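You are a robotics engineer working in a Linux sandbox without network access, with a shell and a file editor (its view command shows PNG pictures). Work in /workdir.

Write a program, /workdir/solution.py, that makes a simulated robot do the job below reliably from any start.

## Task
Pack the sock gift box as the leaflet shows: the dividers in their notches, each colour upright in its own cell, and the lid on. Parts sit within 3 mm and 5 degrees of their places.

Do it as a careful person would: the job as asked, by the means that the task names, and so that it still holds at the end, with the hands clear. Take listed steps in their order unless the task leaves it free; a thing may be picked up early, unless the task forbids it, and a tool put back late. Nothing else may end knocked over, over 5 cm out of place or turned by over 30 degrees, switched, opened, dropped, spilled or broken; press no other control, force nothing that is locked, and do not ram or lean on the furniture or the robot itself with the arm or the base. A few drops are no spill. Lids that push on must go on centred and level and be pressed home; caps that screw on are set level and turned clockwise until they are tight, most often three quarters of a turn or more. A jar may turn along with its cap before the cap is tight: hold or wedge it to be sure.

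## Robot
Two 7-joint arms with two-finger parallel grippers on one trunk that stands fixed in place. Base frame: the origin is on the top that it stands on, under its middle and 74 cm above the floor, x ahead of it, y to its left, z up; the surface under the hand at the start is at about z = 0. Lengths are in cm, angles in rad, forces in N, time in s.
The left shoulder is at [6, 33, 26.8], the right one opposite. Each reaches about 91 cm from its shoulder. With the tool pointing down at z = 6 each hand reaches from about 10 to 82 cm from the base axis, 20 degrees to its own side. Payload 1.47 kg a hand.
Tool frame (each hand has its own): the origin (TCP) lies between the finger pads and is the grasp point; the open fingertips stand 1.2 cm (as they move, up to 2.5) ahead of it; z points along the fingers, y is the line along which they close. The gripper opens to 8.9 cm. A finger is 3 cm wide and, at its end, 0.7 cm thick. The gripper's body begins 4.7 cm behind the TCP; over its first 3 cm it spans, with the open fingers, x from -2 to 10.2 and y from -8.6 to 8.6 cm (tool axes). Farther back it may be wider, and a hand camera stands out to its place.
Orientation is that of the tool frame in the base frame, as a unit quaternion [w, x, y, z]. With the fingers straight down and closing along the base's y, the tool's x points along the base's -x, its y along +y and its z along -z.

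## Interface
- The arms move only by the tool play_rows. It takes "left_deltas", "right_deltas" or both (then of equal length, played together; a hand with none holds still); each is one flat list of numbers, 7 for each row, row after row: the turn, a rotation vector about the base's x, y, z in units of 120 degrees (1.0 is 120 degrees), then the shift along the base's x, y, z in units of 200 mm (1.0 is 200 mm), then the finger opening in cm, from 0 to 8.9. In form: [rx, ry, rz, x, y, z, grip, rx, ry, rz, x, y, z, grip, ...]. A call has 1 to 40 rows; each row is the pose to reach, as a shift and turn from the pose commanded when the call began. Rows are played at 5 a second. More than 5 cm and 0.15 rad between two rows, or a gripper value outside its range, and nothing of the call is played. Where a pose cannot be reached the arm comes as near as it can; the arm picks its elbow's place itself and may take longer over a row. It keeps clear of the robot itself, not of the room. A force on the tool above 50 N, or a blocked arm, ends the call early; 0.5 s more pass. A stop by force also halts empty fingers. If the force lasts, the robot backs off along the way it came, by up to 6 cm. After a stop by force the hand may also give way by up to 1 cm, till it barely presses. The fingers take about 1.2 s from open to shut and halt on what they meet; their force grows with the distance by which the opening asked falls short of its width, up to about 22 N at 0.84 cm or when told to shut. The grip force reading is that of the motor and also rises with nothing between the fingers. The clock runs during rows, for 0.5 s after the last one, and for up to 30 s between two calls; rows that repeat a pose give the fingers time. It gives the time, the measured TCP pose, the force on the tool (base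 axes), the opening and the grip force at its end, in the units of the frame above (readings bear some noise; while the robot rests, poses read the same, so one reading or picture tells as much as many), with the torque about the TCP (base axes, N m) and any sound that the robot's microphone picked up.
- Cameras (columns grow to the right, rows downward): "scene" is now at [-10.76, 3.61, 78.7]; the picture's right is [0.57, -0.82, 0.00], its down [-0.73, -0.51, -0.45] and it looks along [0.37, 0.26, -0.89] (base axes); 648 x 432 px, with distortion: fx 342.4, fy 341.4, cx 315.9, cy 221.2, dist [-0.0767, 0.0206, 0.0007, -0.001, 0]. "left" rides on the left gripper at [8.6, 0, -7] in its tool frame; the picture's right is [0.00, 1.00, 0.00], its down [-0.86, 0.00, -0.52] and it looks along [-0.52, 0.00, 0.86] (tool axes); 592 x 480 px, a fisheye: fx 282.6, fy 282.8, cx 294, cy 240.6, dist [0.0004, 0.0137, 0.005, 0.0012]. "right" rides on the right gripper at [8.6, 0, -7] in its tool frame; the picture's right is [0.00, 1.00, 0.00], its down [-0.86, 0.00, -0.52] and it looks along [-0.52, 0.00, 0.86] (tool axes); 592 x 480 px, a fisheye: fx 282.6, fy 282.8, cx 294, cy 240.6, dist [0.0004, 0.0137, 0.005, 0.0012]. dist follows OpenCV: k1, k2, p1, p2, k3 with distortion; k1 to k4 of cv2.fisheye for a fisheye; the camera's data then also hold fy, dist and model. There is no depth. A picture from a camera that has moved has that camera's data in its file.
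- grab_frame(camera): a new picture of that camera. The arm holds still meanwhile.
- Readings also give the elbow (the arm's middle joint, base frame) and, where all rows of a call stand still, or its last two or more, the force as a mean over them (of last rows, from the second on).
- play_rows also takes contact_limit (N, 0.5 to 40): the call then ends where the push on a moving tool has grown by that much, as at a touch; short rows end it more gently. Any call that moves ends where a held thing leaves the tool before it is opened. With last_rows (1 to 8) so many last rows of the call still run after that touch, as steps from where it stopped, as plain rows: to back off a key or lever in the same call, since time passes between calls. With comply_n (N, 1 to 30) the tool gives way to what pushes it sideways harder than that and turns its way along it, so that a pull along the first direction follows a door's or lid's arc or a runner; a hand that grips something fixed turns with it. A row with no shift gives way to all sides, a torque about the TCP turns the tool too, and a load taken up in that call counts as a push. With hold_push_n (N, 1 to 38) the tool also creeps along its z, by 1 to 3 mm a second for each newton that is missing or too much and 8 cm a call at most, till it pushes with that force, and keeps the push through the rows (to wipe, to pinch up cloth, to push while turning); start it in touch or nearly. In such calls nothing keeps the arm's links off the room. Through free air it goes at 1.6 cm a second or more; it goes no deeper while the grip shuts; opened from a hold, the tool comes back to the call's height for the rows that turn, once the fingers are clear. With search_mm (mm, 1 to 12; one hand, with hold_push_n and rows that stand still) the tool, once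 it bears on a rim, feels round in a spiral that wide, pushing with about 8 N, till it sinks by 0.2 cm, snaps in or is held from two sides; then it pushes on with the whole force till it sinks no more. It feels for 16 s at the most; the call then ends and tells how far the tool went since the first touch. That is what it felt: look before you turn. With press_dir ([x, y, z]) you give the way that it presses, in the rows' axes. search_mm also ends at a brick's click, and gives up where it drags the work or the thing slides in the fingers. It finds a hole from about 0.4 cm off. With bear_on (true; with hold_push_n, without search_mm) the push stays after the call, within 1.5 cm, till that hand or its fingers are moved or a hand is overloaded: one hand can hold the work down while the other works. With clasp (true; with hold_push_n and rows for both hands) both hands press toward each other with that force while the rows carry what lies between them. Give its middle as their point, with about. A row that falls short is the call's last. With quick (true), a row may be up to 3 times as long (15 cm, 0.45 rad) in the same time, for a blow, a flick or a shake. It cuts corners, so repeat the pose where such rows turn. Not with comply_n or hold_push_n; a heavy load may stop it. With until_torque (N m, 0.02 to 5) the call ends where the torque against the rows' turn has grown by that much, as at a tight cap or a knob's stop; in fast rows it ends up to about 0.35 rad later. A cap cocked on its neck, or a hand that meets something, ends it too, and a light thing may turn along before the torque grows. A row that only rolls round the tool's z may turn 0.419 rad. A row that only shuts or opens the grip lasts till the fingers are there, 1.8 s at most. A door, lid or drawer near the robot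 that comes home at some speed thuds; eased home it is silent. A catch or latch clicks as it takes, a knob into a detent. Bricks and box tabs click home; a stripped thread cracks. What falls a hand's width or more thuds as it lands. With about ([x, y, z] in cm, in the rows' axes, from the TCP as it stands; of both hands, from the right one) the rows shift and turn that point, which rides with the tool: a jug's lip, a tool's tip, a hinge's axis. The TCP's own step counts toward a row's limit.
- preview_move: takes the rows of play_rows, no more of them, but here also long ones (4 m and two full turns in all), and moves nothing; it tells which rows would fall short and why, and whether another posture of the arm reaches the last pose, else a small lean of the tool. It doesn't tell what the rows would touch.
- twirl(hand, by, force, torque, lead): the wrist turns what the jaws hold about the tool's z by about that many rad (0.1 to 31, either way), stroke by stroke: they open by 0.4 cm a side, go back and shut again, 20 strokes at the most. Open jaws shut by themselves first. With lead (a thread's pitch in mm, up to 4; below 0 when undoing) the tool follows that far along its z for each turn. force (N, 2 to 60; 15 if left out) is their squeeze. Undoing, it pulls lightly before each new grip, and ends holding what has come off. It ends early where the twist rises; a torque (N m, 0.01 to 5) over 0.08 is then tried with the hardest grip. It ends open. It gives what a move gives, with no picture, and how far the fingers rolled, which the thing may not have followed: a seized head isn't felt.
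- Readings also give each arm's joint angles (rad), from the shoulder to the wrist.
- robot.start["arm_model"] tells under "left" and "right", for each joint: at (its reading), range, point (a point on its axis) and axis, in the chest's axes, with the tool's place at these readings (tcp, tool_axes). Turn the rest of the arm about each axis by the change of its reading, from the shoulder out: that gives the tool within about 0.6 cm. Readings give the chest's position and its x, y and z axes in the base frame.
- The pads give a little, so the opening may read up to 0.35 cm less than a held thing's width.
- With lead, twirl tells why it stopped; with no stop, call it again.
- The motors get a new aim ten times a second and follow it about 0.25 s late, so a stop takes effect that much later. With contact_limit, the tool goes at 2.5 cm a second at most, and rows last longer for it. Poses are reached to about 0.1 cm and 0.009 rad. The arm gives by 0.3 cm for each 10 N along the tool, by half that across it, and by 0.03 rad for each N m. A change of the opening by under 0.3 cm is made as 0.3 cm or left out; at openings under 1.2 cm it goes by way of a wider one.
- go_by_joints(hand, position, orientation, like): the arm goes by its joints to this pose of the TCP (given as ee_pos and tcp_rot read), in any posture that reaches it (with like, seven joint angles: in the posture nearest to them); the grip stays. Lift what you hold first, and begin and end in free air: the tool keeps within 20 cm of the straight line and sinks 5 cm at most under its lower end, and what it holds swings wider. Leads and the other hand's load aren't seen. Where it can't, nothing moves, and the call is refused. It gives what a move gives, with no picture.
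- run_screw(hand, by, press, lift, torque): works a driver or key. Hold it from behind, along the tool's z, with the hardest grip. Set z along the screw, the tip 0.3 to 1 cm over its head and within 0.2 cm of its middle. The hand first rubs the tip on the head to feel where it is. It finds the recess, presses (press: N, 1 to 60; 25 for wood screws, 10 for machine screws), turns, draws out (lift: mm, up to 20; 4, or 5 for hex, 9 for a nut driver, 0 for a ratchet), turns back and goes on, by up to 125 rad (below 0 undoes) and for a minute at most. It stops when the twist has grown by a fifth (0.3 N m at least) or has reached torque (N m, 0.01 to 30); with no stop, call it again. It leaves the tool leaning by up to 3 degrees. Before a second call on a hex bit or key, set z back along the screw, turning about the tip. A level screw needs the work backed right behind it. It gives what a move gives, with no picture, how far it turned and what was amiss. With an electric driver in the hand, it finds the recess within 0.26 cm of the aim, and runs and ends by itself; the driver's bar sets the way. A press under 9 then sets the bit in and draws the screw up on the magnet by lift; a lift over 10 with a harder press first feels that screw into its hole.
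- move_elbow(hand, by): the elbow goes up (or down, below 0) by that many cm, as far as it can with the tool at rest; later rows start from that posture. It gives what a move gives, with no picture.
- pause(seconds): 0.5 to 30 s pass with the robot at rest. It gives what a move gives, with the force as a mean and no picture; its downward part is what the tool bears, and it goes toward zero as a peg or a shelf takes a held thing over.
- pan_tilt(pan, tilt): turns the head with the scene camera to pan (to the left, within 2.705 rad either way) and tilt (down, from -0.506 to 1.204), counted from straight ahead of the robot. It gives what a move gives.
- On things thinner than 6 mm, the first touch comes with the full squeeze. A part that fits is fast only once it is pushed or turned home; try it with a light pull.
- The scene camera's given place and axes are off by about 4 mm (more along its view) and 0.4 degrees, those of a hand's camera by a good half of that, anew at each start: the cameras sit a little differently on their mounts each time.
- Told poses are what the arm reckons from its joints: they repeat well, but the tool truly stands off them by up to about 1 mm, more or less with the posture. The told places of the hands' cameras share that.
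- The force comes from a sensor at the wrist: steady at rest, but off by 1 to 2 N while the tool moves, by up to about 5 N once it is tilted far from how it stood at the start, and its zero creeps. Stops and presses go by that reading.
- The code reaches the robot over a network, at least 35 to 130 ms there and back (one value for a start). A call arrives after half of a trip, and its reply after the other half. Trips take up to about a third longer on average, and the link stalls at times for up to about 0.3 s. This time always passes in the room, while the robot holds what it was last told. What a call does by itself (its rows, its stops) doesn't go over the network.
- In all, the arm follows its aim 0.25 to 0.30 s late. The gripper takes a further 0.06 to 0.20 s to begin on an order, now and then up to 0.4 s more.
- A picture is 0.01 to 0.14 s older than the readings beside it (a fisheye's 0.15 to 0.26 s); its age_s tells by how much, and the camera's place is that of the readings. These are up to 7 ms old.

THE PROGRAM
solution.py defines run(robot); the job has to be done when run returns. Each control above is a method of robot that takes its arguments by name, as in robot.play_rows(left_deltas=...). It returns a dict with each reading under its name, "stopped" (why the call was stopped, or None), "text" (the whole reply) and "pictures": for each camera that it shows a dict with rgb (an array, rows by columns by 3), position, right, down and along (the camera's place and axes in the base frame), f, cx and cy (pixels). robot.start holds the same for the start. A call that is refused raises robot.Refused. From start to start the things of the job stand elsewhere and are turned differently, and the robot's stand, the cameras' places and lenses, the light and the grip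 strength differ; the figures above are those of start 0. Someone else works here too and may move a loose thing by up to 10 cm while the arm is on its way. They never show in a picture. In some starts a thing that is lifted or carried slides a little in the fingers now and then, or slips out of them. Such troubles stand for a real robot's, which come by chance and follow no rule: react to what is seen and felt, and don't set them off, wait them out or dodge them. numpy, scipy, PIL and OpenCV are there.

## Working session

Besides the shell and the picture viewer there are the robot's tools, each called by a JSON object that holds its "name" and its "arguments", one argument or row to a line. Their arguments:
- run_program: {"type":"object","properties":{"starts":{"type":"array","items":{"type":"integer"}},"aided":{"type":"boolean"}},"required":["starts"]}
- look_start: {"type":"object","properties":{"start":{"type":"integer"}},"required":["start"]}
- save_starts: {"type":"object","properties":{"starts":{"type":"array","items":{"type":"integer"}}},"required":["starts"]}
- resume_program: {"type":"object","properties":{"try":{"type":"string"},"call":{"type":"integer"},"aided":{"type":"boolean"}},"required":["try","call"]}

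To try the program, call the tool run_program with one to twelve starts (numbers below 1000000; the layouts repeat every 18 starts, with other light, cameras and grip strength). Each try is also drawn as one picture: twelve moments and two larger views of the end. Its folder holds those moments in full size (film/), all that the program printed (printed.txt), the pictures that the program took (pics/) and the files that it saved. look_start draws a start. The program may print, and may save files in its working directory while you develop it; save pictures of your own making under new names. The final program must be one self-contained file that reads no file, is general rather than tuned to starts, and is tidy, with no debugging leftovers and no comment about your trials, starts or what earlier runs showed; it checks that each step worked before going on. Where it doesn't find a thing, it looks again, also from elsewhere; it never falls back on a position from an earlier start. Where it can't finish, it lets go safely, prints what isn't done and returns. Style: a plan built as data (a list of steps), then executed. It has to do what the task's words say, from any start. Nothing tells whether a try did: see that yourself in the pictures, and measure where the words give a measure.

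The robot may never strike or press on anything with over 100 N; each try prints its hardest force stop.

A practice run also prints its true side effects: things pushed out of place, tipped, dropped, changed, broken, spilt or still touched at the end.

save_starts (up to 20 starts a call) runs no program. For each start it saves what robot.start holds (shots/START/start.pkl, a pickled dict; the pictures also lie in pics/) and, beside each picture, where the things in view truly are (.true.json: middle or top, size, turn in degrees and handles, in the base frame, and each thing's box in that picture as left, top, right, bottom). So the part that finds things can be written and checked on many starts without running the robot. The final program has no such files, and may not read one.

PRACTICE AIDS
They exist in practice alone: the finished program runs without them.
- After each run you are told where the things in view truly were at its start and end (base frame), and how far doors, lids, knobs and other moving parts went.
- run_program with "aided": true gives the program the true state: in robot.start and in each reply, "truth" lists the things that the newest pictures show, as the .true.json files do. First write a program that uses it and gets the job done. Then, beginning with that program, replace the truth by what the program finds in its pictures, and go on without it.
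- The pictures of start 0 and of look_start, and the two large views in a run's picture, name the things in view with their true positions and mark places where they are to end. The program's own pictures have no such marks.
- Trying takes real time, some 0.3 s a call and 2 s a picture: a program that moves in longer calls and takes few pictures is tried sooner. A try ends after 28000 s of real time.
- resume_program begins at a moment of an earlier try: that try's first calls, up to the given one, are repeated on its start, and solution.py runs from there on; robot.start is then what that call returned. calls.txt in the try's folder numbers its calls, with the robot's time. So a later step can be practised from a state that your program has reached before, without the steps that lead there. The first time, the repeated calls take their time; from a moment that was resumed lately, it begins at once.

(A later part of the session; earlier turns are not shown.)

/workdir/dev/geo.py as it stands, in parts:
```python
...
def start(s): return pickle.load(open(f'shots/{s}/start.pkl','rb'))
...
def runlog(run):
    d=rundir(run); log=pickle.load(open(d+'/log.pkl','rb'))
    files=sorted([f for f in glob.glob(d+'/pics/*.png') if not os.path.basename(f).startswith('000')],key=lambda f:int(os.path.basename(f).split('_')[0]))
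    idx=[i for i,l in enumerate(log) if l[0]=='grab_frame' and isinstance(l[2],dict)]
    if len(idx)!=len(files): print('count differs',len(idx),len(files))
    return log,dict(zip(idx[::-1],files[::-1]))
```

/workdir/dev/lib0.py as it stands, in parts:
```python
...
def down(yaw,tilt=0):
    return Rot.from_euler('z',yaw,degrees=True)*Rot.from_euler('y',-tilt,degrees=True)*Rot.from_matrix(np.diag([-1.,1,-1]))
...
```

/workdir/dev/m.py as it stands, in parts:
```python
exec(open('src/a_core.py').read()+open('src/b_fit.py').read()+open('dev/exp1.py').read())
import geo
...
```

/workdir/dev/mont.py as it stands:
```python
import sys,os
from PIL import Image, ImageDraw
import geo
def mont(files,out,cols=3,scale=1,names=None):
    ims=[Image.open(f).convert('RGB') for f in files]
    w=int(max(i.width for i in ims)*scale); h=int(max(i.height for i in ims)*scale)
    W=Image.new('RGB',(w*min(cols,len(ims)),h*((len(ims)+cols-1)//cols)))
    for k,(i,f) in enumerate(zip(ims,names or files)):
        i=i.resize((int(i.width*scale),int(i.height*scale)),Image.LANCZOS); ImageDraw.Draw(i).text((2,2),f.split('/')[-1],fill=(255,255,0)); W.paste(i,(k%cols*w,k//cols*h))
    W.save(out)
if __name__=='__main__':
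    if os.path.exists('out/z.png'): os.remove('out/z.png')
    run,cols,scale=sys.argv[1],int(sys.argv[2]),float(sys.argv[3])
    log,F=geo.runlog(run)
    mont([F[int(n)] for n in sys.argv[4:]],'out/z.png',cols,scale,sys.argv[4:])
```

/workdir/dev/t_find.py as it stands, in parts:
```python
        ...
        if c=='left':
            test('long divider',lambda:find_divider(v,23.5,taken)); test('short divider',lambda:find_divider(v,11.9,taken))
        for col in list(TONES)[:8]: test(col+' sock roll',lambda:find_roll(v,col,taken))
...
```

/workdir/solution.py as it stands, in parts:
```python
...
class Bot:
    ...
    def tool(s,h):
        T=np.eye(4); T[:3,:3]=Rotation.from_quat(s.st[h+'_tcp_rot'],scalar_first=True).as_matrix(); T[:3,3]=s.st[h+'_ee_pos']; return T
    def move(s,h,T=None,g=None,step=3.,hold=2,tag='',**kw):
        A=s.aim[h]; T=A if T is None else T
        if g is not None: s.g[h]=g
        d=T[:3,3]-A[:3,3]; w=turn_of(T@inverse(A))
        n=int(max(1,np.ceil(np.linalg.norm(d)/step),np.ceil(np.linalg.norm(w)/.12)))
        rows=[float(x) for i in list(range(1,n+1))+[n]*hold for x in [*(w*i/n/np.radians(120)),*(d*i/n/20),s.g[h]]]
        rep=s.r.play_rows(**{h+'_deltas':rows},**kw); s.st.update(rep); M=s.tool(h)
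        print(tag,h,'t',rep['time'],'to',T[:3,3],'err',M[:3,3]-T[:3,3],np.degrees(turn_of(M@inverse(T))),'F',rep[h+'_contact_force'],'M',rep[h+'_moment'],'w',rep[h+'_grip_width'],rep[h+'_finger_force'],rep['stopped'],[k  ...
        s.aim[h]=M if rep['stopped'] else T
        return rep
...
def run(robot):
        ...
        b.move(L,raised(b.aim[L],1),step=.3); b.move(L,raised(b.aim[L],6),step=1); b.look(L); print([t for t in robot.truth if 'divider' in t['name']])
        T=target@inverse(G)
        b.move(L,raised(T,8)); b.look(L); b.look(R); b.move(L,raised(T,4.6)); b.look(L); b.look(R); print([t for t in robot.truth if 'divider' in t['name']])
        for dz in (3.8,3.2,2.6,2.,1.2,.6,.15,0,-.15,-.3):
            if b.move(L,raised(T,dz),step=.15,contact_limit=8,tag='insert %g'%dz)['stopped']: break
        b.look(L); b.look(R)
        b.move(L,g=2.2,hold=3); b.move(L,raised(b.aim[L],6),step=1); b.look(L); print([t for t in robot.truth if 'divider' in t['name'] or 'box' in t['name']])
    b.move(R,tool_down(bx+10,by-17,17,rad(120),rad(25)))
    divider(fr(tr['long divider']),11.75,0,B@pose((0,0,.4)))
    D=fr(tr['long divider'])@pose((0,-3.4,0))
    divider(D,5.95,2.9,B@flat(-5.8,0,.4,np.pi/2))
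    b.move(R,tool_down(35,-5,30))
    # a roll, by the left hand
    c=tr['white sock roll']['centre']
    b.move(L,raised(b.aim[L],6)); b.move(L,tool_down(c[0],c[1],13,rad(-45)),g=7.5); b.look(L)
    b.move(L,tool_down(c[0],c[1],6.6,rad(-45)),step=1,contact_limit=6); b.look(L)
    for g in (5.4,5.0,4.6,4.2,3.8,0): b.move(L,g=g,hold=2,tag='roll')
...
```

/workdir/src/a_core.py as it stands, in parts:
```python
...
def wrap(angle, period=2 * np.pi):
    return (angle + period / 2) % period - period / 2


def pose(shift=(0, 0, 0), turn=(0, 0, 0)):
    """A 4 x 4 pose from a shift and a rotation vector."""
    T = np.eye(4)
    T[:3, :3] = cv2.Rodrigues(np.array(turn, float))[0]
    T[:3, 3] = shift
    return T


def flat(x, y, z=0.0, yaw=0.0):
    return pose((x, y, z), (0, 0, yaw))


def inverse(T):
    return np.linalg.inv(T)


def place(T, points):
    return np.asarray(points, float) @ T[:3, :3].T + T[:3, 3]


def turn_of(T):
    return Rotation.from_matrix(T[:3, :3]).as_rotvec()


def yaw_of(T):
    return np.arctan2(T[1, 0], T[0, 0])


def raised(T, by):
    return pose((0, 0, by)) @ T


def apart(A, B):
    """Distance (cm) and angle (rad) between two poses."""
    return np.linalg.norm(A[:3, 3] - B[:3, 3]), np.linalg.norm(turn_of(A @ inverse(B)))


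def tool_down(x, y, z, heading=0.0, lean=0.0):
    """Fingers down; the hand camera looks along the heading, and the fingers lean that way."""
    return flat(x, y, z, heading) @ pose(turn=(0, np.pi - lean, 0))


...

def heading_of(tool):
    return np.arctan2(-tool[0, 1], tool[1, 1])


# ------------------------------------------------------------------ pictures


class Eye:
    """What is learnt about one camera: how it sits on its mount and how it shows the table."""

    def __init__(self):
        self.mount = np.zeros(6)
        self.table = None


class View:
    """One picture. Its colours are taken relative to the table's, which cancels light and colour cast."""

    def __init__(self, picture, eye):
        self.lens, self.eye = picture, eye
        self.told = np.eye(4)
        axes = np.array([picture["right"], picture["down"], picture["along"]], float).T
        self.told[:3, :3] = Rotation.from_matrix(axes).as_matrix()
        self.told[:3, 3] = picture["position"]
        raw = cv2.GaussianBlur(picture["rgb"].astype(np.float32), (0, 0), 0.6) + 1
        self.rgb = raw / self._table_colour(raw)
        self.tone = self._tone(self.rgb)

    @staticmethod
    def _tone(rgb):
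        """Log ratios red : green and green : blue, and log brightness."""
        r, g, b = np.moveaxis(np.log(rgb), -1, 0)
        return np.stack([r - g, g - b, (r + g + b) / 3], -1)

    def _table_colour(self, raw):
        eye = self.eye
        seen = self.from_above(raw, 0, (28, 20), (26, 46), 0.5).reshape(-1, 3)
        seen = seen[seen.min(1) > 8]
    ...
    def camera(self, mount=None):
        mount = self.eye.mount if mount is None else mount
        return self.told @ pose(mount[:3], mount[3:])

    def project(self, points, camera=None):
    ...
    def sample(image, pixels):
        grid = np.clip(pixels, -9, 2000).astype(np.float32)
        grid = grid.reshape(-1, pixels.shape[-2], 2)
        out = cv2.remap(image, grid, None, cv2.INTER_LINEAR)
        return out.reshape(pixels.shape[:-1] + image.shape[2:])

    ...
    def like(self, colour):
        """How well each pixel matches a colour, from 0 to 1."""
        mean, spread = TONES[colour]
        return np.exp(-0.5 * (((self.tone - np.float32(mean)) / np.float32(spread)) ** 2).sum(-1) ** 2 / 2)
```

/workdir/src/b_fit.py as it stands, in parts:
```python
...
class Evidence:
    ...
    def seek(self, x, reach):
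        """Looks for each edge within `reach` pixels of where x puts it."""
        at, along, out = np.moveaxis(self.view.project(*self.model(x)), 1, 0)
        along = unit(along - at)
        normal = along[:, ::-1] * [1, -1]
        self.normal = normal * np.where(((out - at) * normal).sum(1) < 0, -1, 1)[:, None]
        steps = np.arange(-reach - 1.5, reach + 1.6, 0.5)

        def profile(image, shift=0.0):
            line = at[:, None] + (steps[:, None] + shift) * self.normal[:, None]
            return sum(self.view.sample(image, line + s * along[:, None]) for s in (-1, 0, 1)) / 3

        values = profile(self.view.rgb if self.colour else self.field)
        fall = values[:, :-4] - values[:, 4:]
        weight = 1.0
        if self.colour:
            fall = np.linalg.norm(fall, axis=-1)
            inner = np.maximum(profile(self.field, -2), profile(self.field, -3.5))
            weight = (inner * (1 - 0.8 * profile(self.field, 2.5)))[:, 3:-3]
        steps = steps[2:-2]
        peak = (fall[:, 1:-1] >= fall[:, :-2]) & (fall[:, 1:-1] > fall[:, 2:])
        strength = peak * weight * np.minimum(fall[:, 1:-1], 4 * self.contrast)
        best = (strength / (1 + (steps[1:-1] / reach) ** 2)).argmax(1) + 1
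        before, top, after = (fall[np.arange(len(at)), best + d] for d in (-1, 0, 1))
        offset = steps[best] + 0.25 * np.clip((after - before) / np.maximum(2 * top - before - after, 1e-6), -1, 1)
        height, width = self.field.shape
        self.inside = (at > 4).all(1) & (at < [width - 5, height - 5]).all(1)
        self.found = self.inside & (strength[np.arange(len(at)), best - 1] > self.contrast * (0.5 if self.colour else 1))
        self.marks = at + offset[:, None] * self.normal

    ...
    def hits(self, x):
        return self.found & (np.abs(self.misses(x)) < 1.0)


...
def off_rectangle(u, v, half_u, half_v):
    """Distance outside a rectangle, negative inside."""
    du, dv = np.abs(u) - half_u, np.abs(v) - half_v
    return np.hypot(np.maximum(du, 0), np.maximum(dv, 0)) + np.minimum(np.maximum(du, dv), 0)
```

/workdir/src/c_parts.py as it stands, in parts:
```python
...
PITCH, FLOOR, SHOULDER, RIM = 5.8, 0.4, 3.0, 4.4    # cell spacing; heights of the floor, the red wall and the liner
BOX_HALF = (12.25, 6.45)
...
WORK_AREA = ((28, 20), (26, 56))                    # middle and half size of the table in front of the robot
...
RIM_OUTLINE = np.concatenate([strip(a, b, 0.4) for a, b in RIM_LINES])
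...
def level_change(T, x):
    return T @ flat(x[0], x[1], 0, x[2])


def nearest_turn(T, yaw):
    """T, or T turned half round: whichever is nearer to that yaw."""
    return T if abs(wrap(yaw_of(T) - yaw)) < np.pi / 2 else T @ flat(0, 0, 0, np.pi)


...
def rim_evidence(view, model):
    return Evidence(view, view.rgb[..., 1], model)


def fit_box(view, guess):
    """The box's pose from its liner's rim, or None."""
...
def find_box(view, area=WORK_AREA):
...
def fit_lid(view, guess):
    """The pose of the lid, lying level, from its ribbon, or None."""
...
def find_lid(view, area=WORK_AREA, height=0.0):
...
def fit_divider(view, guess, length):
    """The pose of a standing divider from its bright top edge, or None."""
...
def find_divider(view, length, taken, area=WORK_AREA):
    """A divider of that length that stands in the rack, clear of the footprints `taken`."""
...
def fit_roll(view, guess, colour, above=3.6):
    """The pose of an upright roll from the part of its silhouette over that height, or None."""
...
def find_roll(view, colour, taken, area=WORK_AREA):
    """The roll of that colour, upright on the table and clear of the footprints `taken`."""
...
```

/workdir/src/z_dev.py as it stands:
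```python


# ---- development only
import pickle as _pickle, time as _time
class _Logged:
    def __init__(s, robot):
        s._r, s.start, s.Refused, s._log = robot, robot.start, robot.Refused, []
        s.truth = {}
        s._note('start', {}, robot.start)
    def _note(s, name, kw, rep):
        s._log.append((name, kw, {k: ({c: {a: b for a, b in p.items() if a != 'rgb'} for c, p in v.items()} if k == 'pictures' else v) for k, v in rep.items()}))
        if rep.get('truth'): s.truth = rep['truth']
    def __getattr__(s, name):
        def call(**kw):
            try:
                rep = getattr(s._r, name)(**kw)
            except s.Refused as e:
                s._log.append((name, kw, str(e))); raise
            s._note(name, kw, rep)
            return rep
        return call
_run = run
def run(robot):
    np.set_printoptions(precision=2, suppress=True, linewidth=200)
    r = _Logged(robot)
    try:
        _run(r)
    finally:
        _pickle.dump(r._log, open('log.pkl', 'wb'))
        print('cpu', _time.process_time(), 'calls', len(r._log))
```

View /workdir/out/z.png

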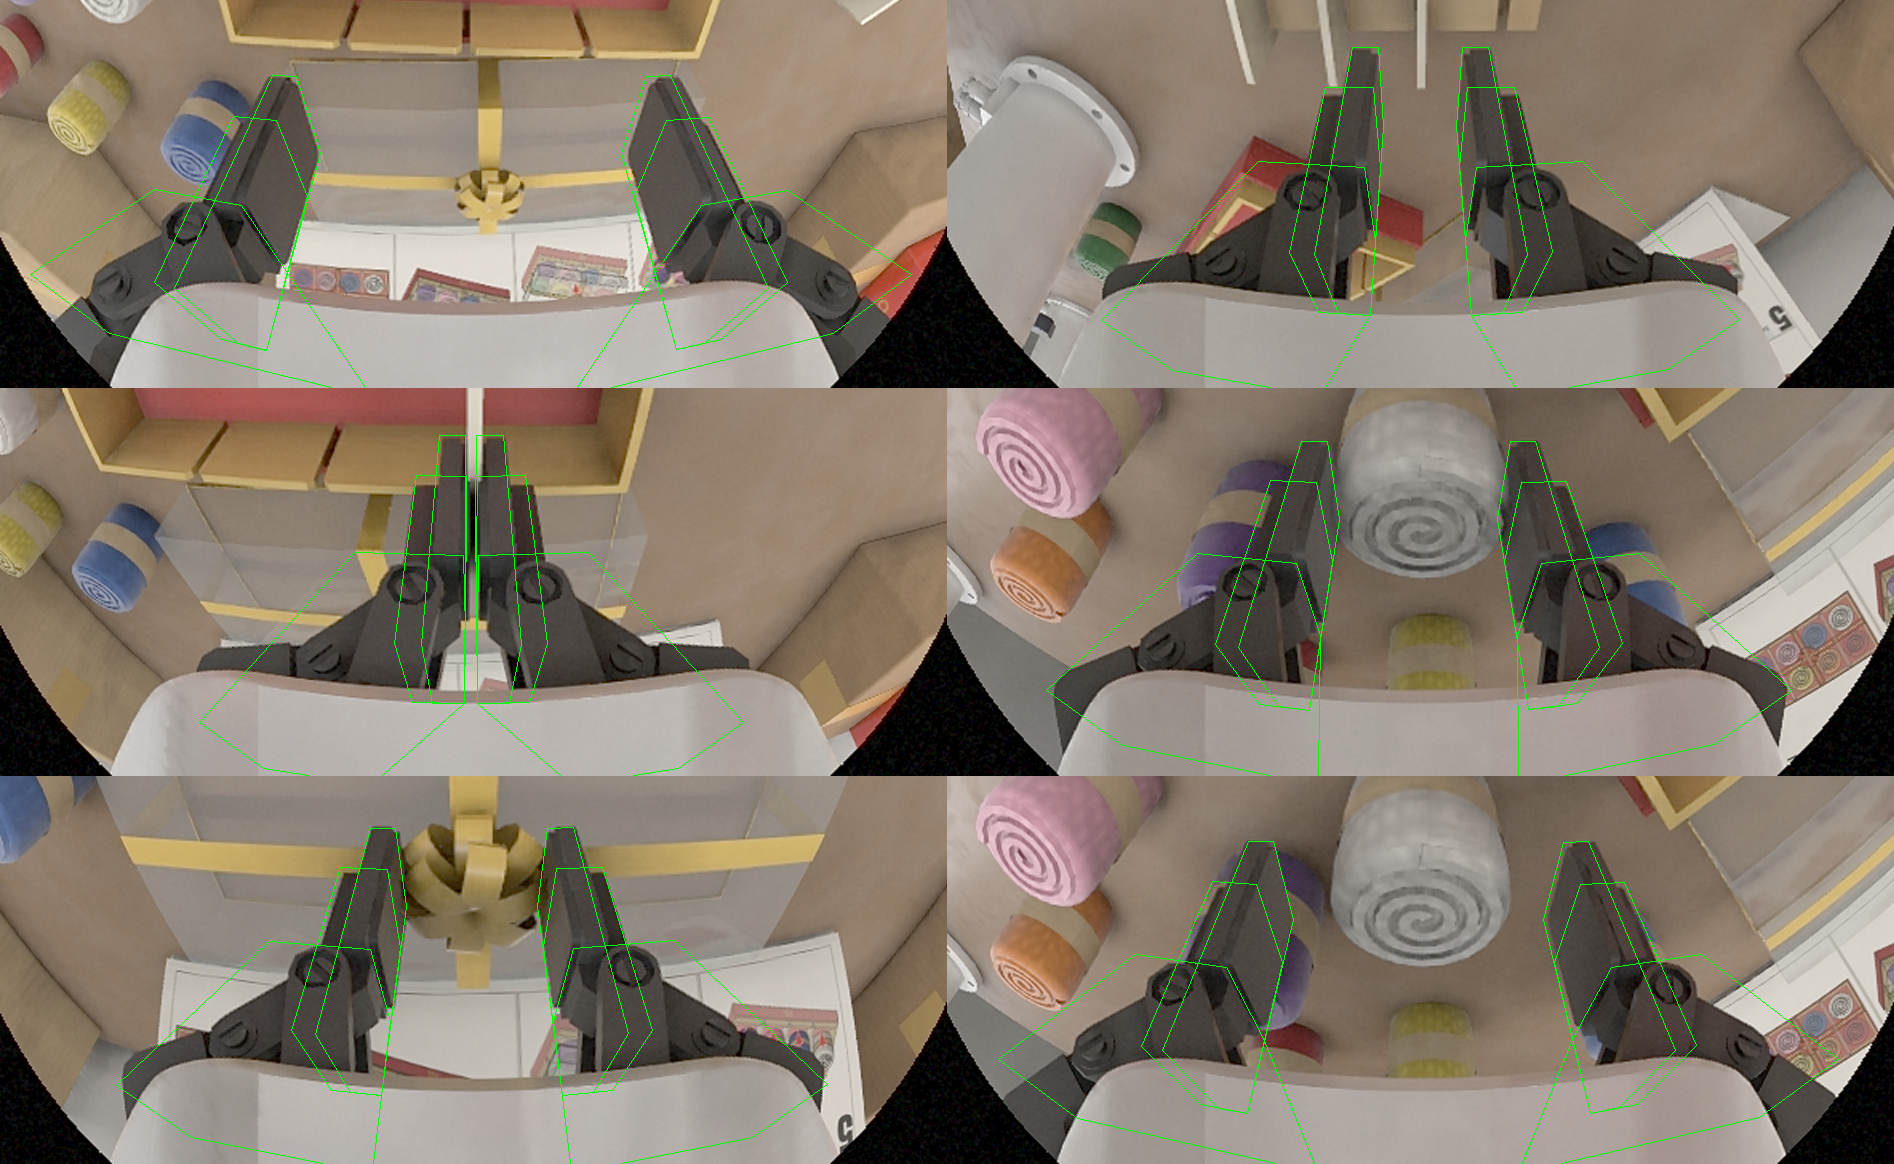

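```bash
cd /workdir && cat > src/d_arm.py <<'E'


# ------------------------------------------------------------------ the arms


class Trouble(Exception):
    """Something did not go as planned; the step looks afresh and tries again."""


class Arm:
    """One arm. It moves in polar coordinates round its own base, so that the wrist never has to wind past its stop.

    `reach` is the range of the wrist's distance from the base, `twist` the middle of the range of the hand's
    heading, counted from the direction in which the arm points."""

    def __init__(self, robot, name, reach, twist, rest):
        self.robot, self.name, self.reach, self.twist = robot, name, reach, twist
        self.base = np.add(robot.start["arm_model"][name]["point"][0], robot.start["chest position"])[:2]
        self.rest = self.from_polar([*rest, twist, 0, 0])
        self.eye = Eye()
        self.read(robot.start)
        self.aim, self.opening = self.tool, WIDE

    def read(self, reply):
        w, x, y, z = reply[self.name + "_tcp_rot"]
        self.tool = pose(reply[self.name + "_ee_pos"], Rotation.from_quat([x, y, z, w]).as_rotvec())
        self.width = reply[self.name + "_grip_width"]

    def polar(self, tool):
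        """Distance, direction, height, heading from that direction, and lean about two axes."""
        dx, dy = tool[:2, 3] - self.base
        direction = np.arctan2(dy, dx)
        turn = tool @ inverse(tool_down(0, 0, 0))
        heading = np.arctan2(turn[1, 0] - turn[0, 1], turn[0, 0] + turn[1, 1])
        lean = turn_of(flat(0, 0, 0, -heading) @ turn)[:2]
        return np.array([np.hypot(dx, dy), direction, tool[2, 3], self.twist + wrap(heading - direction - self.twist), *lean])

    def from_polar(self, p):
        x, y = self.base + p[0] * np.array([np.cos(p[1]), np.sin(p[1])])
        return flat(x, y, p[2], p[1] + p[3]) @ pose(turn=(p[4], p[5], 0)) @ tool_down(0, 0, 0)

    def strain(self, tool):
        """How awkward a pose is for the arm: 0 if easy, infinite if out of reach."""
        distance = np.linalg.norm(place(tool, -WRIST * Z)[:2] - self.base)
        spare = min(distance - self.reach[0], self.reach[1] - distance)
        wound = abs(self.polar(tool)[3] - self.twist)
        if spare < 0 or wound > 2.9:
            return np.inf
        return max(0, 1 - spare / 3) + max(0, wound - 2.2)

    def path(self, targets, step, turn):
        """Poses from the present aim through the targets, at most `step` cm and `turn` rad apart."""
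        poses, a = [], self.polar(self.aim)
        for b in map(self.polar, targets):
            d = b - a
            length = np.linalg.norm([d[0], d[1] * max(a[0], b[0]), d[2]])
            angle = np.hypot(d[1] + d[3], np.hypot(d[4], d[5])) + abs(d[1] + d[3]) * np.hypot(d[4], d[5]) / 4
            count = int(np.ceil(max(length / step, angle / turn, 1)))
            poses += [self.from_polar(a + d * k / count) for k in range(1, count + 1)]
            a = b
        return poses

    def rows(self, poses):
        values = [[*turn_of(T @ inverse(self.aim)) / np.radians(120), *(T[:3, 3] - self.aim[:3, 3]) / 20, self.opening]
                  for T in poses]
        return {self.name + "_deltas": np.ravel(values).tolist()}

    def reaches(self, *targets):
        """Whether the robot itself reckons that it can pass through these poses."""
        reply = self.robot.preview_move(**self.rows(self.path(targets, 25, 0.9)))
        return "fall short" not in reply["text"]

    def move(self, *targets, step=3.5, touch=None):
        """Moves through the targets and comes to rest; with `touch` (N) only until it meets something.
        Tells whether it arrived."""
        poses = self.path(targets, step, 0.12)
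        poses += poses[-1:] * 2
        while poses:
            count = 40 if all(apart(T, self.aim)[1] < 2.8 for T in poses[:40]) else 23
            part, poses = poses[:count], poses[count:]
            reply = self.robot.play_rows(**self.rows(part), **({"contact_limit": touch} if touch else {}))
            self.read(reply)
            if reply["stopped"] or any("out of reach" in key for key in reply):
                self.aim = self.tool
                return False
            self.aim = part[-1]
        return True

    def over(self, target, height):
        """The way to a pose: up to that height, across, and down."""
        return [raised(T, max(0, height - T[2, 3])) for T in (self.aim, target)] + [target]

    def travel(self, target, height=CLEAR):
        if not self.move(*self.over(target, height)):
            raise Trouble(f"the {self.name} arm was stopped on its way")

    def set_opening(self, opening):
        self.opening = opening
        self.move(self.aim)

    def take_posture(self, target, joints):
        x, y, z, w = Rotation.from_matrix(target[:3, :3]).as_quat()
        self.read(self.robot.go_by_joints(hand=self.name, position=target[:3, 3].tolist(),
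                                          orientation=[float(v) for v in (w, x, y, z)], like=joints))
        self.aim = target if apart(target, self.tool)[0] < 0.3 else self.tool

    def look(self):
        picture = self.robot.grab_frame(camera=self.name)["pictures"][self.name]
        return View(picture, self.eye, [place(self.tool, piece) for piece in finger_pieces(self.width)])
E
python3 - <<'E'
import re
p='src/a_core.py'; s=open(p).read()
s=s.replace('''    def __init__(self, picture, eye):
        self.lens, self.eye = picture, eye''','''    def __init__(self, picture, eye, fingers=()):
        self.lens, self.eye = picture, eye''')
s=s.replace('''        raw = cv2.GaussianBlur(picture["rgb"].astype(np.float32), (0, 0), 0.6) + 1
''','''        raw = cv2.GaussianBlur(picture["rgb"].astype(np.float32), (0, 0), 0.6) + 1
        self.shows = self._unhidden(raw.shape[:2], fingers)
''')
s=s.replace('''    @staticmethod
    def _tone(rgb):''','''    def _unhidden(self, shape, fingers):
        """1 where the picture shows the room, 0 where it shows the camera's own hand or the rim of its lens."""
        shows = np.ones(shape, np.float32)
        for piece in fingers:
            cv2.fillConvexPoly(shows, cv2.convexHull(np.int32(self.project(piece).round())), 0)
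        if self.lens["model"] == "fisheye":
            rows, columns = np.indices(shape)
            shows[np.hypot(columns - self.lens["cx"], rows - self.lens["cy"]) > 1.08 * self.lens["f"]] = 0
            shows[rows > self.lens["cy"] + 0.6 * self.lens["f"]] = 0
        return cv2.erode(shows, np.ones((7, 7)), borderValue=0)

    @staticmethod
    def _tone(rgb):''')
s=s.replace('''        return np.exp(-0.5 * (((self.tone''','''        return np.exp(-0.5 * (((self.tone''')
s=s.replace('''def heading_of(tool):
    return np.arctan2(-tool[0, 1], tool[1, 1])
''','''def heading_of(tool):
    return np.arctan2(-tool[0, 1], tool[1, 1])


# ------------------------------------------------------------ the hand (cm, tool frame)

WIDE = 8.9      # the widest opening
WRIST = 25.0    # how far the wrist lies behind the grasp point
CLEAR = 15.0    # at this height of the grasp point, the fingers and what they hold pass over all parts


def lattice(*axes):
    return np.array(list(itertools.product(*axes)), float)


def fingertip(opening):
    return 2.5 - 1.3 * (max(opening, 0) / WIDE) ** 2.5


def finger_pieces(opening):
    """Points on the convex pieces of both fingers: tip, shank and link."""
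    tip, inner, across = fingertip(opening), opening / 2, (-1.5, 0, 1.5)
    pieces = [lattice(across, (inner, inner + 0.7), (tip, tip - 0.9, tip - 1.7)),
              lattice(across, (inner, inner + 1.15), (tip - 1.7, tip - 3.3, tip - 5)),
              np.vstack([lattice(across, (inner + 0.3, inner + 1.9), [tip - 4.5]),
                         lattice(across, (inner + 0.3, max(5.5, inner + 4)), [-4.7])])]
    return [piece * [1, side, 1] for piece in pieces for side in (1, -1)]


HAND_BODY = np.vstack([lattice((-2, 2), (-8.6, -4, 0, 4, 8.6), (-4.7, -7.7)), lattice((6, 10.2), (-2.5, 2.5), (-4.7, -9)),
                       lattice((-4, 4), (-4, 4), (-10, -17, -WRIST))])
''')
open(p,'w').write(s)
p='src/b_fit.py'; s=open(p).read()
s=s.replace('''        height, width = self.field.shape
        self.inside = (at > 4).all(1) & (at < [width - 5, height - 5]).all(1)
''','''        self.inside = self.view.sample(self.view.shows, at) > 0.5
''')
open(p,'w').write(s)
E
cat > dev/nom.py <<'E'


class Part:
    def __init__(self, name, seat): self.name, self.seat, self.pose, self.home = name, seat, None, False
    def solids(self): return [] if self.pose is None else [(self.pose, *self.shape)]

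class Divider(Part):
    opening, release, width, hover, approach = 2.2, 2.0, 0.3, 5.5, 4.6
    def __init__(self, name, seat, length):
        super().__init__(name, seat); self.length = length; self.shape = (length / 2, 0.15, 0, 3.8)
        self.turns = [flat(0, 0, 0, a) for a in (0, np.pi)]
    def grips(self):
        offs = [(0, .2), (-2, 0), (2, .5), (-4, .5), (4, .8)] if self.length > 20 else [(2.9, 0), (3.7, .3), (-2.9, 1), (-3.7, 1.2)]
        return [(c + 4 * abs(l), t @ tool_down(o, 0, 4.5, 0, l)) for t in self.turns for o, c in offs for l in (0, .26, -.26)]
    def fit(self, view, guess): return fit_divider(view, guess, self.length)
    def find(self, view, taken, area): return find_divider(view, self.length, taken, area)

class Roll(Part):
    opening, release, width, hover, approach = 7.2, 5.7, 4.8, 6.5, 7.0
    shape = (0, 0, 2.4, 6.2)
    turns = [flat(0, 0, 0, a) for a in np.radians(np.arange(0, 360, 15))]
    def grips(self): return [(4 * abs(l), t @ tool_down(0, 0, 6.5, 0, l)) for t in self.turns for l in (0, .26, -.26)]
    def fit(self, view, guess): return fit_roll(view, guess, self.name, guess[2, 3] + 3.6)
    def find(self, view, taken, area): return find_roll(view, self.name, taken, area)

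class Lid(Part):
    opening, release, width, hover, approach = 7.0, 6.5, 4.0, 6.0, 4.2
    shape = (12.2, 6.4, 0, 4.4)
    turns = [flat(0, 0, 0, a) for a in (0, np.pi)]
    def grips(self): return [(0, t @ tool_down(0, 0, 6.9, np.pi / 2)) for t in self.turns]
    def fit(self, view, guess): return fit_lid(view, guess)
    def find(self, view, taken, area): return find_lid(view, area)

def clearance(points, solids):
    d = np.full(len(points), np.inf)
    for T, hu, hv, r, top in solids:
        q = place(inverse(T), points)
        a, b = off_rectangle(q[:, 0], q[:, 1], hu, hv) - r, q[:, 2] - top
        d = np.minimum(d, np.hypot(np.maximum(a, 0), np.maximum(b, 0)) + np.minimum(np.maximum(a, b), 0))
    return d.min()

class Packer:
    def __init__(s, robot, parts):
        s.robot, s.parts, s.box = robot, parts, None
        s.left = Arm(robot, 'left', (13, 49), np.radians(-25), (30, np.radians(80), 22))
        s.right = Arm(robot, 'right', (24, 69), -np.pi, (32, np.radians(-15), 28))
        s.arms = s.left, s.right; s.eye = Eye()
        s.fixed = [(flat(*a.base), 0, 0, 6, 40) for a in s.arms] + [(flat(0, 0), 0, 0, 4, 80)]
    def say(s, *a): print(len(s.robot._log), *a)
    def prepare(s):
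        for a in s.arms:
            a.move(raised(a.aim, max(0, 33 - a.aim[2, 3])))
        s.right.take_posture(raised(s.right.rest, 5), [-.26, -.3, 0, 2.2, 0, 1.3, 0])
        s.left.take_posture(tool_down(12, 68, 33), [-1.4, -.3, 0, 2.2, 0, 1.3, 1.7])
        s.left.take_posture(s.left.rest, [-1.4, 0, 0, 2.4, 2.8, -.9, 0])
        s.robot.pan_tilt(pan=.4, tilt=1.1)
        v = s.overview(); s.box = find_box(v)
        if s.box is None:
            s.left.travel(tool_down(30, 30, 22)); s.box = find_box(s.left.look())
        s.box = nearest_turn(s.box, -np.pi / 2)
        for a in s.arms[::-1]: s.calibrate(a)
    def overview(s): return View(s.robot.grab_frame(camera='scene')['pictures']['scene'], s.eye)
    def use(s, arm):
        for a in s.arms:
            if a is not arm and np.linalg.norm(a.aim[:2, 3] - a.rest[:2, 3]) > 1: a.travel(a.rest)
    def calibrate(s, arm):
        s.use(arm); r, az = arm.polar(s.box)[:2]; r = np.clip(r, arm.reach[0] + 7, arm.reach[1] - 7); V = []
        for z, t in (13, -1.4), (21, 0), (13, 0), (13, 1.4):
            arm.travel(arm.from_polar([r, az, z, arm.twist + t, 0, 0]), 13); v = arm.look()
            s.see_box(v); V.append(v)
        B = s.box
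        ev = [rim_evidence(v, lambda x, v=v: (place(level_change(B, x), RIM_OUTLINE), v.camera(x[3:]))) for v in V]
        x = fit(ev, [1, 1, .1, .3, .3, .3, .005, .005, .005], (10, 7, 4, 2, 2))
        s.say('calib', arm.name, (x * 10), [(int(e.hits(x).sum()), int(e.inside.sum())) for e in ev])
        arm.eye.mount = x[3:]; s.box = level_change(B, x)
    def see_box(s, v):
        B = fit_box(v, s.box)
        if B is None:
            B = find_box(v, (s.box[:2, 3], (26, 26))); s.say('box sought', None if B is None else B[:2, 3], s.box[:2, 3])
        if B is None: raise Trouble('box not seen')
        s.box = nearest_turn(B, -np.pi / 2)
    def taken(s, part):
        return [(s.box, *BOX_HALF, 0.5)] + [(p.pose, *p.shape[:3]) for p in s.parts if isinstance(p, Lid) and p is not part and p.pose is not None]
    def survey(s):
        v = s.overview()
        for p in s.parts[::-1]:
            if not p.home and not isinstance(p, Divider):
                T = p.find(v, s.taken(p), WORK_AREA)
                if T is not None:
                    if p.pose is not None and apart(T, p.pose)[0] > 1.5: s.say('moved', p.name, p.pose[:2, 3], T[:2, 3])
                    p.pose = T
    def locate(s, part):
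        if not isinstance(part, Divider):
            s.use(None if part.pose is None else s.last); s.survey()
            if part.pose is not None: return
        s.use(s.left)
        for T in tool_down(24, 54, 21), tool_down(24, 56, 21, np.pi / 2), tool_down(34, 50, 21), tool_down(30, 25, 21), tool_down(30, 5, 21, -.5):
            s.left.travel(T); part.pose = part.find(s.left.look(), s.taken(part), WORK_AREA)
            if part.pose is not None: return
        raise Trouble(part.name + ' not found')
    def solids(s, part):
        return s.fixed + [(s.box, *BOX_HALF, 0, RIM)] * isinstance(part, Roll) + [x for p in s.parts if p is not part for x in
                ([(s.box @ p.seat, *p.shape)] if p.home else p.solids()) if not (p.home and isinstance(p, Divider))]
    def cost(s, arm, tool, opening, solids):
        c = arm.strain(tool)
        if c == np.inf: return c
        body = place(tool, HAND_BODY); room = clearance(place(tool, np.vstack(finger_pieces(opening))), solids); big = clearance(body, solids)
        if min(room, big) < 0: return np.inf
        return c + 3 * max(0, .8 - room) + .3 * max(0, 3 - big) + .4 * max(0, body[:, 0].max() - 43)
    def ways(s, part, goal, arms):
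        sol = s.solids(part); out = []
        for arm in arms:
            picks = sorted([(c + s.cost(arm, part.pose @ g, part.opening, sol), k, g) for k, (c, g) in enumerate(part.grips())])
            for c, k, g in picks[:30]:
                if c == np.inf: break
                for t in part.turns:
                    d = s.cost(arm, goal @ t @ g, part.release, sol)
                    if d < np.inf: out.append((c + d + .1 * abs(arm.polar(part.pose @ g)[3] - arm.polar(goal @ t @ g)[3]) + .3 * (arm is s.right), arm, g, t))
        return sorted(out, key=lambda w: w[0])
    def choose(s, part):
        for goal in [None] + ['spot'] * isinstance(part, Roll):
            if goal:
                sol = s.solids(part); c = [flat(x, y) for x in range(16, 41, 2) for y in range(-8, 16, 2) if np.hypot(x - 6, y - 33) < 44]
                goal = max(c, key=lambda T: min(9, clearance(T[None, :3, 3], sol)) - .02 * apart(T, part.pose)[0])
            W = s.ways(part, s.box @ part.seat if goal is None else goal, s.arms if isinstance(part, Roll) else [s.left])
            for arm in sorted(s.arms, key=lambda a: min([w[0] for w in W if w[1] is a] + [99])):
                for c, _, g, t in [w for w in W if w[1] is arm][:40:8]:
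                    s.use(arm); a, b = part.pose @ g, (s.box @ part.seat if goal is None else goal) @ t @ g
                    if arm.reaches(*arm.over(a, CLEAR), raised(a, 8), raised(b, 8), b):
                        s.say(part.name, arm.name, 'cost %.1f' % c, arm.polar(a), arm.polar(b), 'relay' if goal is not None else '')
                        return arm, g, t, goal
                    s.say('preview fails', arm.name, arm.polar(a), arm.polar(b), s.robot._log[-1][2]['text'][:300])
        raise Trouble('no way')
    def pick(s, arm, part, g):
        arm.opening = part.opening; old = part.pose
        arm.travel(raised(part.pose @ g, part.hover), 13); v = arm.look()
        T = part.fit(v, part.pose)
        if T is None:
            T = part.find(v, s.taken(part), (old[:2, 3], (22, 22))); s.say('sought', None if T is None else T[:2, 3], old[:2, 3])
        part.pose = T
        if T is None: raise Trouble('gone')
        if not isinstance(part, Roll): part.pose = T = nearest_turn(T, yaw_of(old))
        else: part.pose = T = flat(*T[:3, 3], yaw_of(old))
        if apart(T, old)[0] > 2.5: raise Trouble('moved')
        arm.move(raised(T @ g, part.hover - 1))
        if not arm.move(T @ g, step=.5, touch=6): raise Trouble('bump')
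        v = arm.look(); T2 = part.fit(v, T); s.say('  at grip', None if T2 is None else (inverse(T) @ T2)[:3, 3])
        arm.set_opening(0)
        if abs(arm.width - part.width) > .2: raise Trouble('width %.2f' % arm.width)
        G = inverse(arm.tool) @ T; arm.look()
        if not arm.move(raised(arm.aim, 1.5), raised(arm.aim, 7.8), step=1): raise Trouble('lift ' + str(s.robot._log[-1][2]['stopped']))
        return G
    def put(s, arm, part, G, t, goal):
        for _ in range(3):
            T = (s.box @ part.seat if goal is None else goal) @ t @ inverse(G)
            arm.travel(raised(T, part.approach), T[2, 3] + 7.4); v = arm.look()
            if goal is not None: break
            old = s.box; s.see_box(v)
            if apart(old, s.box)[0] < 1: break
        T = (s.box @ part.seat if goal is None else goal) @ t @ inverse(G)
        T = T @ inverse(arm.tool) @ arm.aim
        arm.move(raised(T, 4.4 if not isinstance(part, Lid) else 2.2), step=.6, touch=5)
        arm.move(raised(T, -.35), step=.18, touch=4); left = arm.tool[2, 3] - T[2, 3]
        s.say('  seated %.2f' % left, s.robot._log[-1][2][arm.name + '_contact_force'])
        if left > .3:
            arm.look(); arm.move(raised(T, part.approach)); arm.look(); raise SystemExit('blocked')
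        arm.set_opening(part.release); arm.move(raised(arm.aim, 7), step=1.2); v = arm.look()
        if goal is None:
            s.see_box(v); part.home = True; F = part.fit(v, s.box @ part.seat)
            s.say('  check', None if F is None else (inverse(s.box @ part.seat) @ F)[:2, 3])
        else: part.pose = goal

def run(robot):
    parts = [Divider('long divider', flat(0, 0, FLOOR), 23.5)] + [Divider('short divider', flat(x, 0, FLOOR, np.pi / 2), 11.9) for x in (-PITCH, 0, PITCH)]
    for y, row in (.5, ('red', 'orange', 'yellow', 'green')), (-.5, ('white', 'blue', 'pink', 'purple')):
        parts += [Roll(c, flat((k - 1.5) * PITCH, y * PITCH, FLOOR)) for k, c in enumerate(row)]
    parts.append(Lid('lid', flat(0, 0, SHOULDER)))
    p = Packer(robot, parts); p.prepare(); p.last = None; p.survey()
    for part in parts:
        for attempt in range(4):
            arm = None
            try:
                p.locate(part); arm, g, t, goal = p.choose(part); p.last = arm
                p.put(arm, part, p.pick(arm, part, g), t, goal)
            except Trouble as e:
                last = [l[2] for l in robot._log if l[0] == 'play_rows'][-1]
                p.say('TROUBLE', part.name, e, last['stopped'], [k for k in last if 'reach' in k], last.get('sound'))
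                if arm:
                    arm.look(); p.overview()
                    if arm.opening == 0 and arm.width > .15: return
                    arm.set_opening(part.opening); arm.move(raised(arm.aim, max(0, 17 - arm.aim[2, 3]))); arm.look()
            except SystemExit: return
            if part.home: break
        else: return
    p.use(None); p.overview()
E
cat src/a_core.py src/b_fit.py src/c_parts.py src/d_arm.py dev/nom.py src/z_dev.py > solution.py; python3 -c "import solution"
```

```text
(no output)
```

{"name": "run_program", "arguments": {
  "starts": [0],
  "aided": true
}}

```text
start 0: the program ran to its end; ended at 84 s after 45 calls; force stops 0; side effects: wj long divider is still touched; picture: runs/006_start0/film.png
truly, at the start (base frame, cm): sock box middle [24.7, 30.0, 2.2], turned -92.0 degrees; long divider middle [22.4, 62.0, 3.1], turned -57.0 degrees; short divider middle [13.9, 56.4, 3.1], turned -57.0 degrees; short divider middle [16.7, 58.3, 3.1], turned -57.0 degrees; short divider middle [19.6, 60.1, 3.1], turned -57.0 degrees; red sock roll middle [33.8, -7.6, 3.1], turned -63.0 degrees; orange sock roll middle [18.1, -6.3, 3.1], turned -25.0 degrees; yellow sock roll middle [38.0, 1.1, 3.1], turned 19.0 degrees; green sock roll middle [11.6, 21.7, 3.1], turned 77.0 degrees; white sock roll middle [26.2, 11.9, 3.1], turned 93.0 degrees; blue sock roll middle [39.0, 12.3, 3.1], turned 144.0 degrees; pink sock roll middle [16.8, 4.1, 3.1], turned 166.0 degrees; purple sock roll middle [25.2, 3.9, 3.1], turned -109.0 degrees; sock box lid middle [40.7, 31.1, 3.2], turned -89.0 degrees; leaflet middle [61.7, 34.1, 13.3], turned -87.0 degrees; taped stock carton middle [58.0, -21.0, 6.5], turned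 -88.0 degrees
truly, at the end (base frame, cm): sock box middle [24.7, 29.9, 2.2], turned -92.0 degrees; long divider middle [24.7, 29.9, 6.9], turned -92.0 degrees; short divider middle [13.9, 56.4, 3.1], turned -57.0 degrees; short divider middle [19.5, 60.1, 3.1], turned -57.0 degrees; red sock roll middle [33.8, -7.6, 3.1], turned -63.0 degrees; orange sock roll middle [18.1, -6.3, 3.1], turned -25.0 degrees; yellow sock roll middle [38.0, 1.1, 3.1], turned 19.0 degrees; green sock roll middle [11.6, 21.7, 3.1], turned 77.0 degrees; white sock roll middle [26.2, 11.9, 3.1], turned 93.0 degrees; blue sock roll middle [39.0, 12.3, 3.1], turned 144.0 degrees; pink sock roll middle [16.8, 4.1, 3.1], turned 166.0 degrees; purple sock roll middle [25.2, 3.9, 3.1], turned -109.0 degrees; sock box lid middle [40.7, 31.1, 3.2], turned -89.0 degrees; slotted block middle [18.1, 59.2, 1.2], turned -57.0 degrees; leaflet middle [61.7, 34.1, 13.3], turned -87.0 degrees; taped stock carton middle [58.0, -21.0, 6.5], turned -88.0 degrees
10 box sought [24.46 30.08] [25.52 30.01]
16 calib right [-0.89 -1.26  0.01  0.16 -1.18 -2.33 -0.04  0.01  0.  ] [(297, 297), (304, 304), (260, 260), (312, 312)]
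27 calib left [ 0.13  0.75 -0.   -0.68 -0.2   0.87 -0.01 -0.    0.  ] [(300, 300), (312, 312), (290, 290), (295, 295)]
31 long divider left cost 0.1 [34.28  1.11  5.7  -2.1   0.    0.  ] [18.84 -0.05  4.9  -1.56  0.    0.  ] 
36   at grip [-0.01  0.04  0.  ]
43   seated 2.29 [-0.1, 0.6, 0.4]
cpu 3.299201069 calls 46
```

```bash
cd /workdir; cat > dev/calls.py <<'E'
import sys,geo,numpy as np
log,F=geo.runlog(sys.argv[1]); a,b=int(sys.argv[2]),int(sys.argv[3])
for i in range(a,min(b+1,len(log))):
    n,kw,r=log[i]
    if not isinstance(r,dict): print(i,n,'REFUSED',r); continue
    h='left' if 'left_deltas' in kw or kw.get('hand')=='left' else 'right'
    if n in('play_rows','go_by_joints','pause'):
        print(i,n[:4],h,len(kw.get(h+'_deltas',[]))//7,'t',r['time'],r[h+'_ee_pos'],'F',r[h+'_contact_force'],'M',r[h+'_moment'],'w',r[h+'_grip_width'],r['stopped'] or '',[(k,r[k]) for k in r if k not in log[0][2] and 'allow' not in k and 'mean force' not in k and k!='truth'] or '', *([r[h+'_joint angles']] if len(sys.argv)>4 else []))
    elif n=='grab_frame': print(i,'pic',kw['camera'])
    else: print(i,n,r['text'][:200])
E
python3 dev/calls.py 6 1 50 j | cut -c1-330; python3 dev/mont.py 6 3 1 33 35 37 40 43 45
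```

```text
1 play left 3 t 1.2 [37.46, 41.01, 32.99] F [-0.2, 0.3, 0.0] M [-0.04, -0.02, 0.0] w 8.89   [-0.583, -0.546, 0.248, 2.234, 0.129, 1.44, 2.756]
2 play right 4 t 2.6 [49.01, 4.51, 32.95] F [-0.1, 0.0, 0.1] M [0.0, -0.01, 0.0] w 8.89   [0.564, 0.346, 0.201, 1.311, -0.068, 1.492, -2.384]
3 go_b right 0 t 6.0 [36.89, -41.28, 33.0] F [0.1, -0.2, 0.2] M [0.02, 0.01, -0.01] w 8.89   [-0.26, -0.543, 0.0, 2.25, 0.0, 1.433, 0.002]
4 go_b left 0 t 7.9 [11.93, 68.01, 33.02] F [-0.3, 0.2, 0.2] M [-0.03, -0.03, 0.0] w 8.89   [-1.429, -0.417, 0.021, 2.154, 0.01, 1.408, 1.73]
5 go_b left 0 t 12.4 [11.2, 62.55, 22.06] F [-0.1, 0.2, 0.0] M [-0.03, -0.01, 0.01] w 8.89   [-0.257, -0.108, -1.061, 2.121, 3.028, -1.077, -0.302]
6 pan_tilt time: 13.6
left_ee_pos: [11.18, 62.55, 22.04]
left_tcp_rot: [-0.002, -0.462, 0.887, 0.001]
left_contact_force: [-0.4, 0.0, 0.0]
left_moment: [0.0, -0.06, 0.01]
left_grip_width: 8.89
left_finger_force:
7 pic scene
8 play right 34 t 21.6 [24.32, 26.19, 12.97] F [0.0, -0.2, 0.0] M [0.02, 0.01, 0.0] w 8.89   [0.827, 0.684, 0.599, 1.482, -0.408, 1.103, 1.637]
9 pic right
10 play right 16 t 25.8 [24.34, 26.21, 20.98] F [0.0, -0.3, -0.1] M [0.04, 0.01, -0.01] w 8.89   [0.684, 0.7, 0.876, 1.346, -0.534, 1.333, 0.295]
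11 pic right
12 play right 7 t 27.8 [24.33, 26.21, 12.97] F [-0.1, 0.0, 0.3] M [0.0, -0.01, -0.02] w 8.89   [0.684, 0.764, 0.82, 1.475, -0.586, 1.154, 0.333]
13 pic right
14 play right 16 t 31.7 [24.35, 26.25, 13.0] F [-0.3, 0.0, 0.2] M [0.0, -0.05, 0.0] w 8.89   [0.565, 0.899, 1.056, 1.447, -0.799, 1.26, -0.965]
15 pic right
16 play right 23 t 37.1 [44.95, -28.83, 24.87] F [-0.1, -0.5, 0.1] M [0.05, 0.0, -0.01] w 8.89   [-0.867, -0.438, 0.852, 2.251, 0.349, 1.211, -0.637]
17 play right 10 t 39.6 [36.9, -41.25, 28.02] F [0.2, 0.0, 0.1] M [-0.01, 0.04, -0.01] w 8.89   [-1.031, -0.684, 0.59, 2.377, 0.368, 1.372, -0.363]
18 play left 23 t 44.8 [27.21, 33.61, 14.07] F [-0.3, -0.1, 0.2] M [0.01, -0.04, 0.01] w 8.89   [0.553, -0.264, -0.483, 2.555, 2.974, -0.829, -1.447]
19 play left 6 t 46.6 [25.79, 29.84, 13.0] F [0.1, 0.2, 0.2] M [-0.03, 0.03, 0.01] w 8.89   [0.682, -0.274, -0.429, 2.608, 2.978, -0.794, -1.609]
20 pic left
21 play left 16 t 50.5 [25.76, 29.88, 20.99] F [0.3, 0.1, -0.3] M [-0.02, 0.05, 0.0] w 8.89   [0.415, -0.391, -0.19, 2.473, 3.06, -1.052, -0.319]
22 pic left
23 play left 7 t 52.6 [25.74, 29.84, 12.99] F [0.2, 0.3, 0.2] M [-0.06, 0.03, 0.01] w 8.89   [0.424, -0.257, -0.223, 2.608, 3.065, -0.782, -0.337]
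24 pic left
25 play left 16 t 56.5 [25.75, 29.83, 12.95] F [-0.1, 0.0, 0.3] M [-0.01, -0.01, 0.01] w 8.89   [0.436, -0.255, -0.23, 2.608, 3.06, -0.782, 1.079]
26 pic left
27 pic scene
28 play left 13 t 60.5 [23.96, 54.03, 21.01] F [0.2, 0.1, -0.1] M [-0.01, 0.02, 0.0] w 8.89   [0.438, -0.311, -1.087, 2.234, 2.831, -1.079, -0.478]
29 pic left
30 preview_move every row is in reach
31 play left 13 t 65.4 [21.32, 63.7, 11.19] F [-0.3, -0.1, 0.0] M [0.01, -0.04, 0.01] w 2.21   [0.953, -0.716, -1.681, 2.194, 2.286, -1.051, -1.234]
32 pic left
33 play left 3 t 66.7 [21.2, 63.7, 10.21] F [-0.2, 0.1, -0.2] M [-0.02, -0.02, 0.01] w 2.21   [0.967, -0.723, -1.705, 2.208, 2.265, -1.03, -1.22]
34 play left 11 t 69.4 [21.25, 63.75, 5.71] F [0.0, 0.3, 0.0] M [-0.05, 0.0, 0.01] w 2.21   [1.051, -0.764, -1.827, 2.248, 2.164, -0.942, -1.141]
35 pic left
36 play left 3 t 71.3 [21.25, 63.75, 5.71] F [-0.2, 0.2, 0.3] M [-0.02, -0.04, 0.0] w 0.29   [1.051, -0.763, -1.827, 2.25, 2.162, -0.942, -1.141]
37 pic left
38 play left 11 t 74.2 [21.23, 63.66, 13.45] F [-0.1, 0.0, -0.1] M [0.0, -0.01, 0.0] w 0.29   [0.911, -0.707, -1.616, 2.169, 2.325, -1.101, -1.264]
39 play left 17 t 78.2 [24.88, 32.06, 9.51] F [0.0, 0.0, -0.2] M [0.0, 0.0, 0.01] w 0.29   [1.262, -0.431, -0.951, 2.724, 2.616, -0.75, -0.853]
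40 pic left
41 play left 3 t 79.5 [24.83, 31.91, 9.3] F [0.0, 0.3, -0.6] M [-0.05, 0.0, 0.01] w 0.29   [1.267, -0.424, -0.955, 2.728, 2.618, -0.74, -0.85]
42 play left 29 t 82.9 [24.9, 31.92, 7.2] F [-0.1, 0.6, 0.4] M [-0.07, -0.03, 0.01] w 0.29 stopped in row 14 (left hand): the force on the tool changed by as much as was asked; the commanded pose now lies on the row's line, as far along as the tool got [('stopped in row 14 (left hand)', "the force on the tool changed by as much 
43 pic left
44 play left 3 t 84.2 [24.81, 31.95, 9.53] F [-0.3, 0.2, -0.1] M [-0.03, -0.04, 0.0] w 0.29   [1.255, -0.435, -0.935, 2.73, 2.613, -0.749, -0.841]
45 pic leftTraceback (most recent call last):
  File "/workdir/dev/mont.py", line 15, in <module>
    mont([F[int(n)] for n in sys.argv[4:]],'out/z.png',cols,scale,sys.argv[4:])
          ~^^^^^^^^
KeyError: 33
```

View /workdir/out/z.png

```text
The path /workdir/out/z.png does not exist. Please provide a valid path.
```

```bash
cd /workdir && python3 dev/mont.py 6 3 1 32 35 37 40 43 45; python3 - <<'E'
import sys; sys.path.insert(0,'dev'); import geo
log,F=geo.runlog(6)
for i in (32,35,37,40,43,45): print(i,[(t['name'],t['centre'],t['yaw'],t['tilt'],t['foot_top_z']) for t in log[i][2]['truth'] if t['name'] in('long divider','sock box')])
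E
```

```text
32 [('sock box', [24.7, 30.0, 2.2], -92.0, 0, [0.0, 4.4]), ('long divider', [22.4, 62.0, 3.1], -57.0, 0, [1.2, 5.0])]
35 [('sock box', [24.7, 30.0, 2.2], -92.0, 0, [0.0, 4.4]), ('long divider', [22.4, 62.0, 3.1], -57.0, 0, [1.2, 5.0])]
37 [('sock box', [24.7, 30.0, 2.2], -92.0, 0, [0.0, 4.4]), ('long divider', [22.4, 62.0, 3.1], -57.0, 0, [1.2, 5.0])]
40 [('sock box', [24.7, 30.0, 2.2], -92.0, 0, [0.0, 4.4]), ('long divider', [24.8, 30.0, 6.9], -92.0, 0, [5.0, 8.8])]
43 [('sock box', [24.8, 29.9, 2.2], -92.0, 0, [0.0, 4.4]), ('long divider', [24.8, 29.8, 4.6], -92.0, 1, [2.6, 6.6])]
45 [('sock box', [24.7, 29.9, 2.2], -92.0, 0, [0.0, 4.4]), ('long divider', [24.7, 29.9, 6.9], -92.0, 0, [5.0, 8.9])]
```

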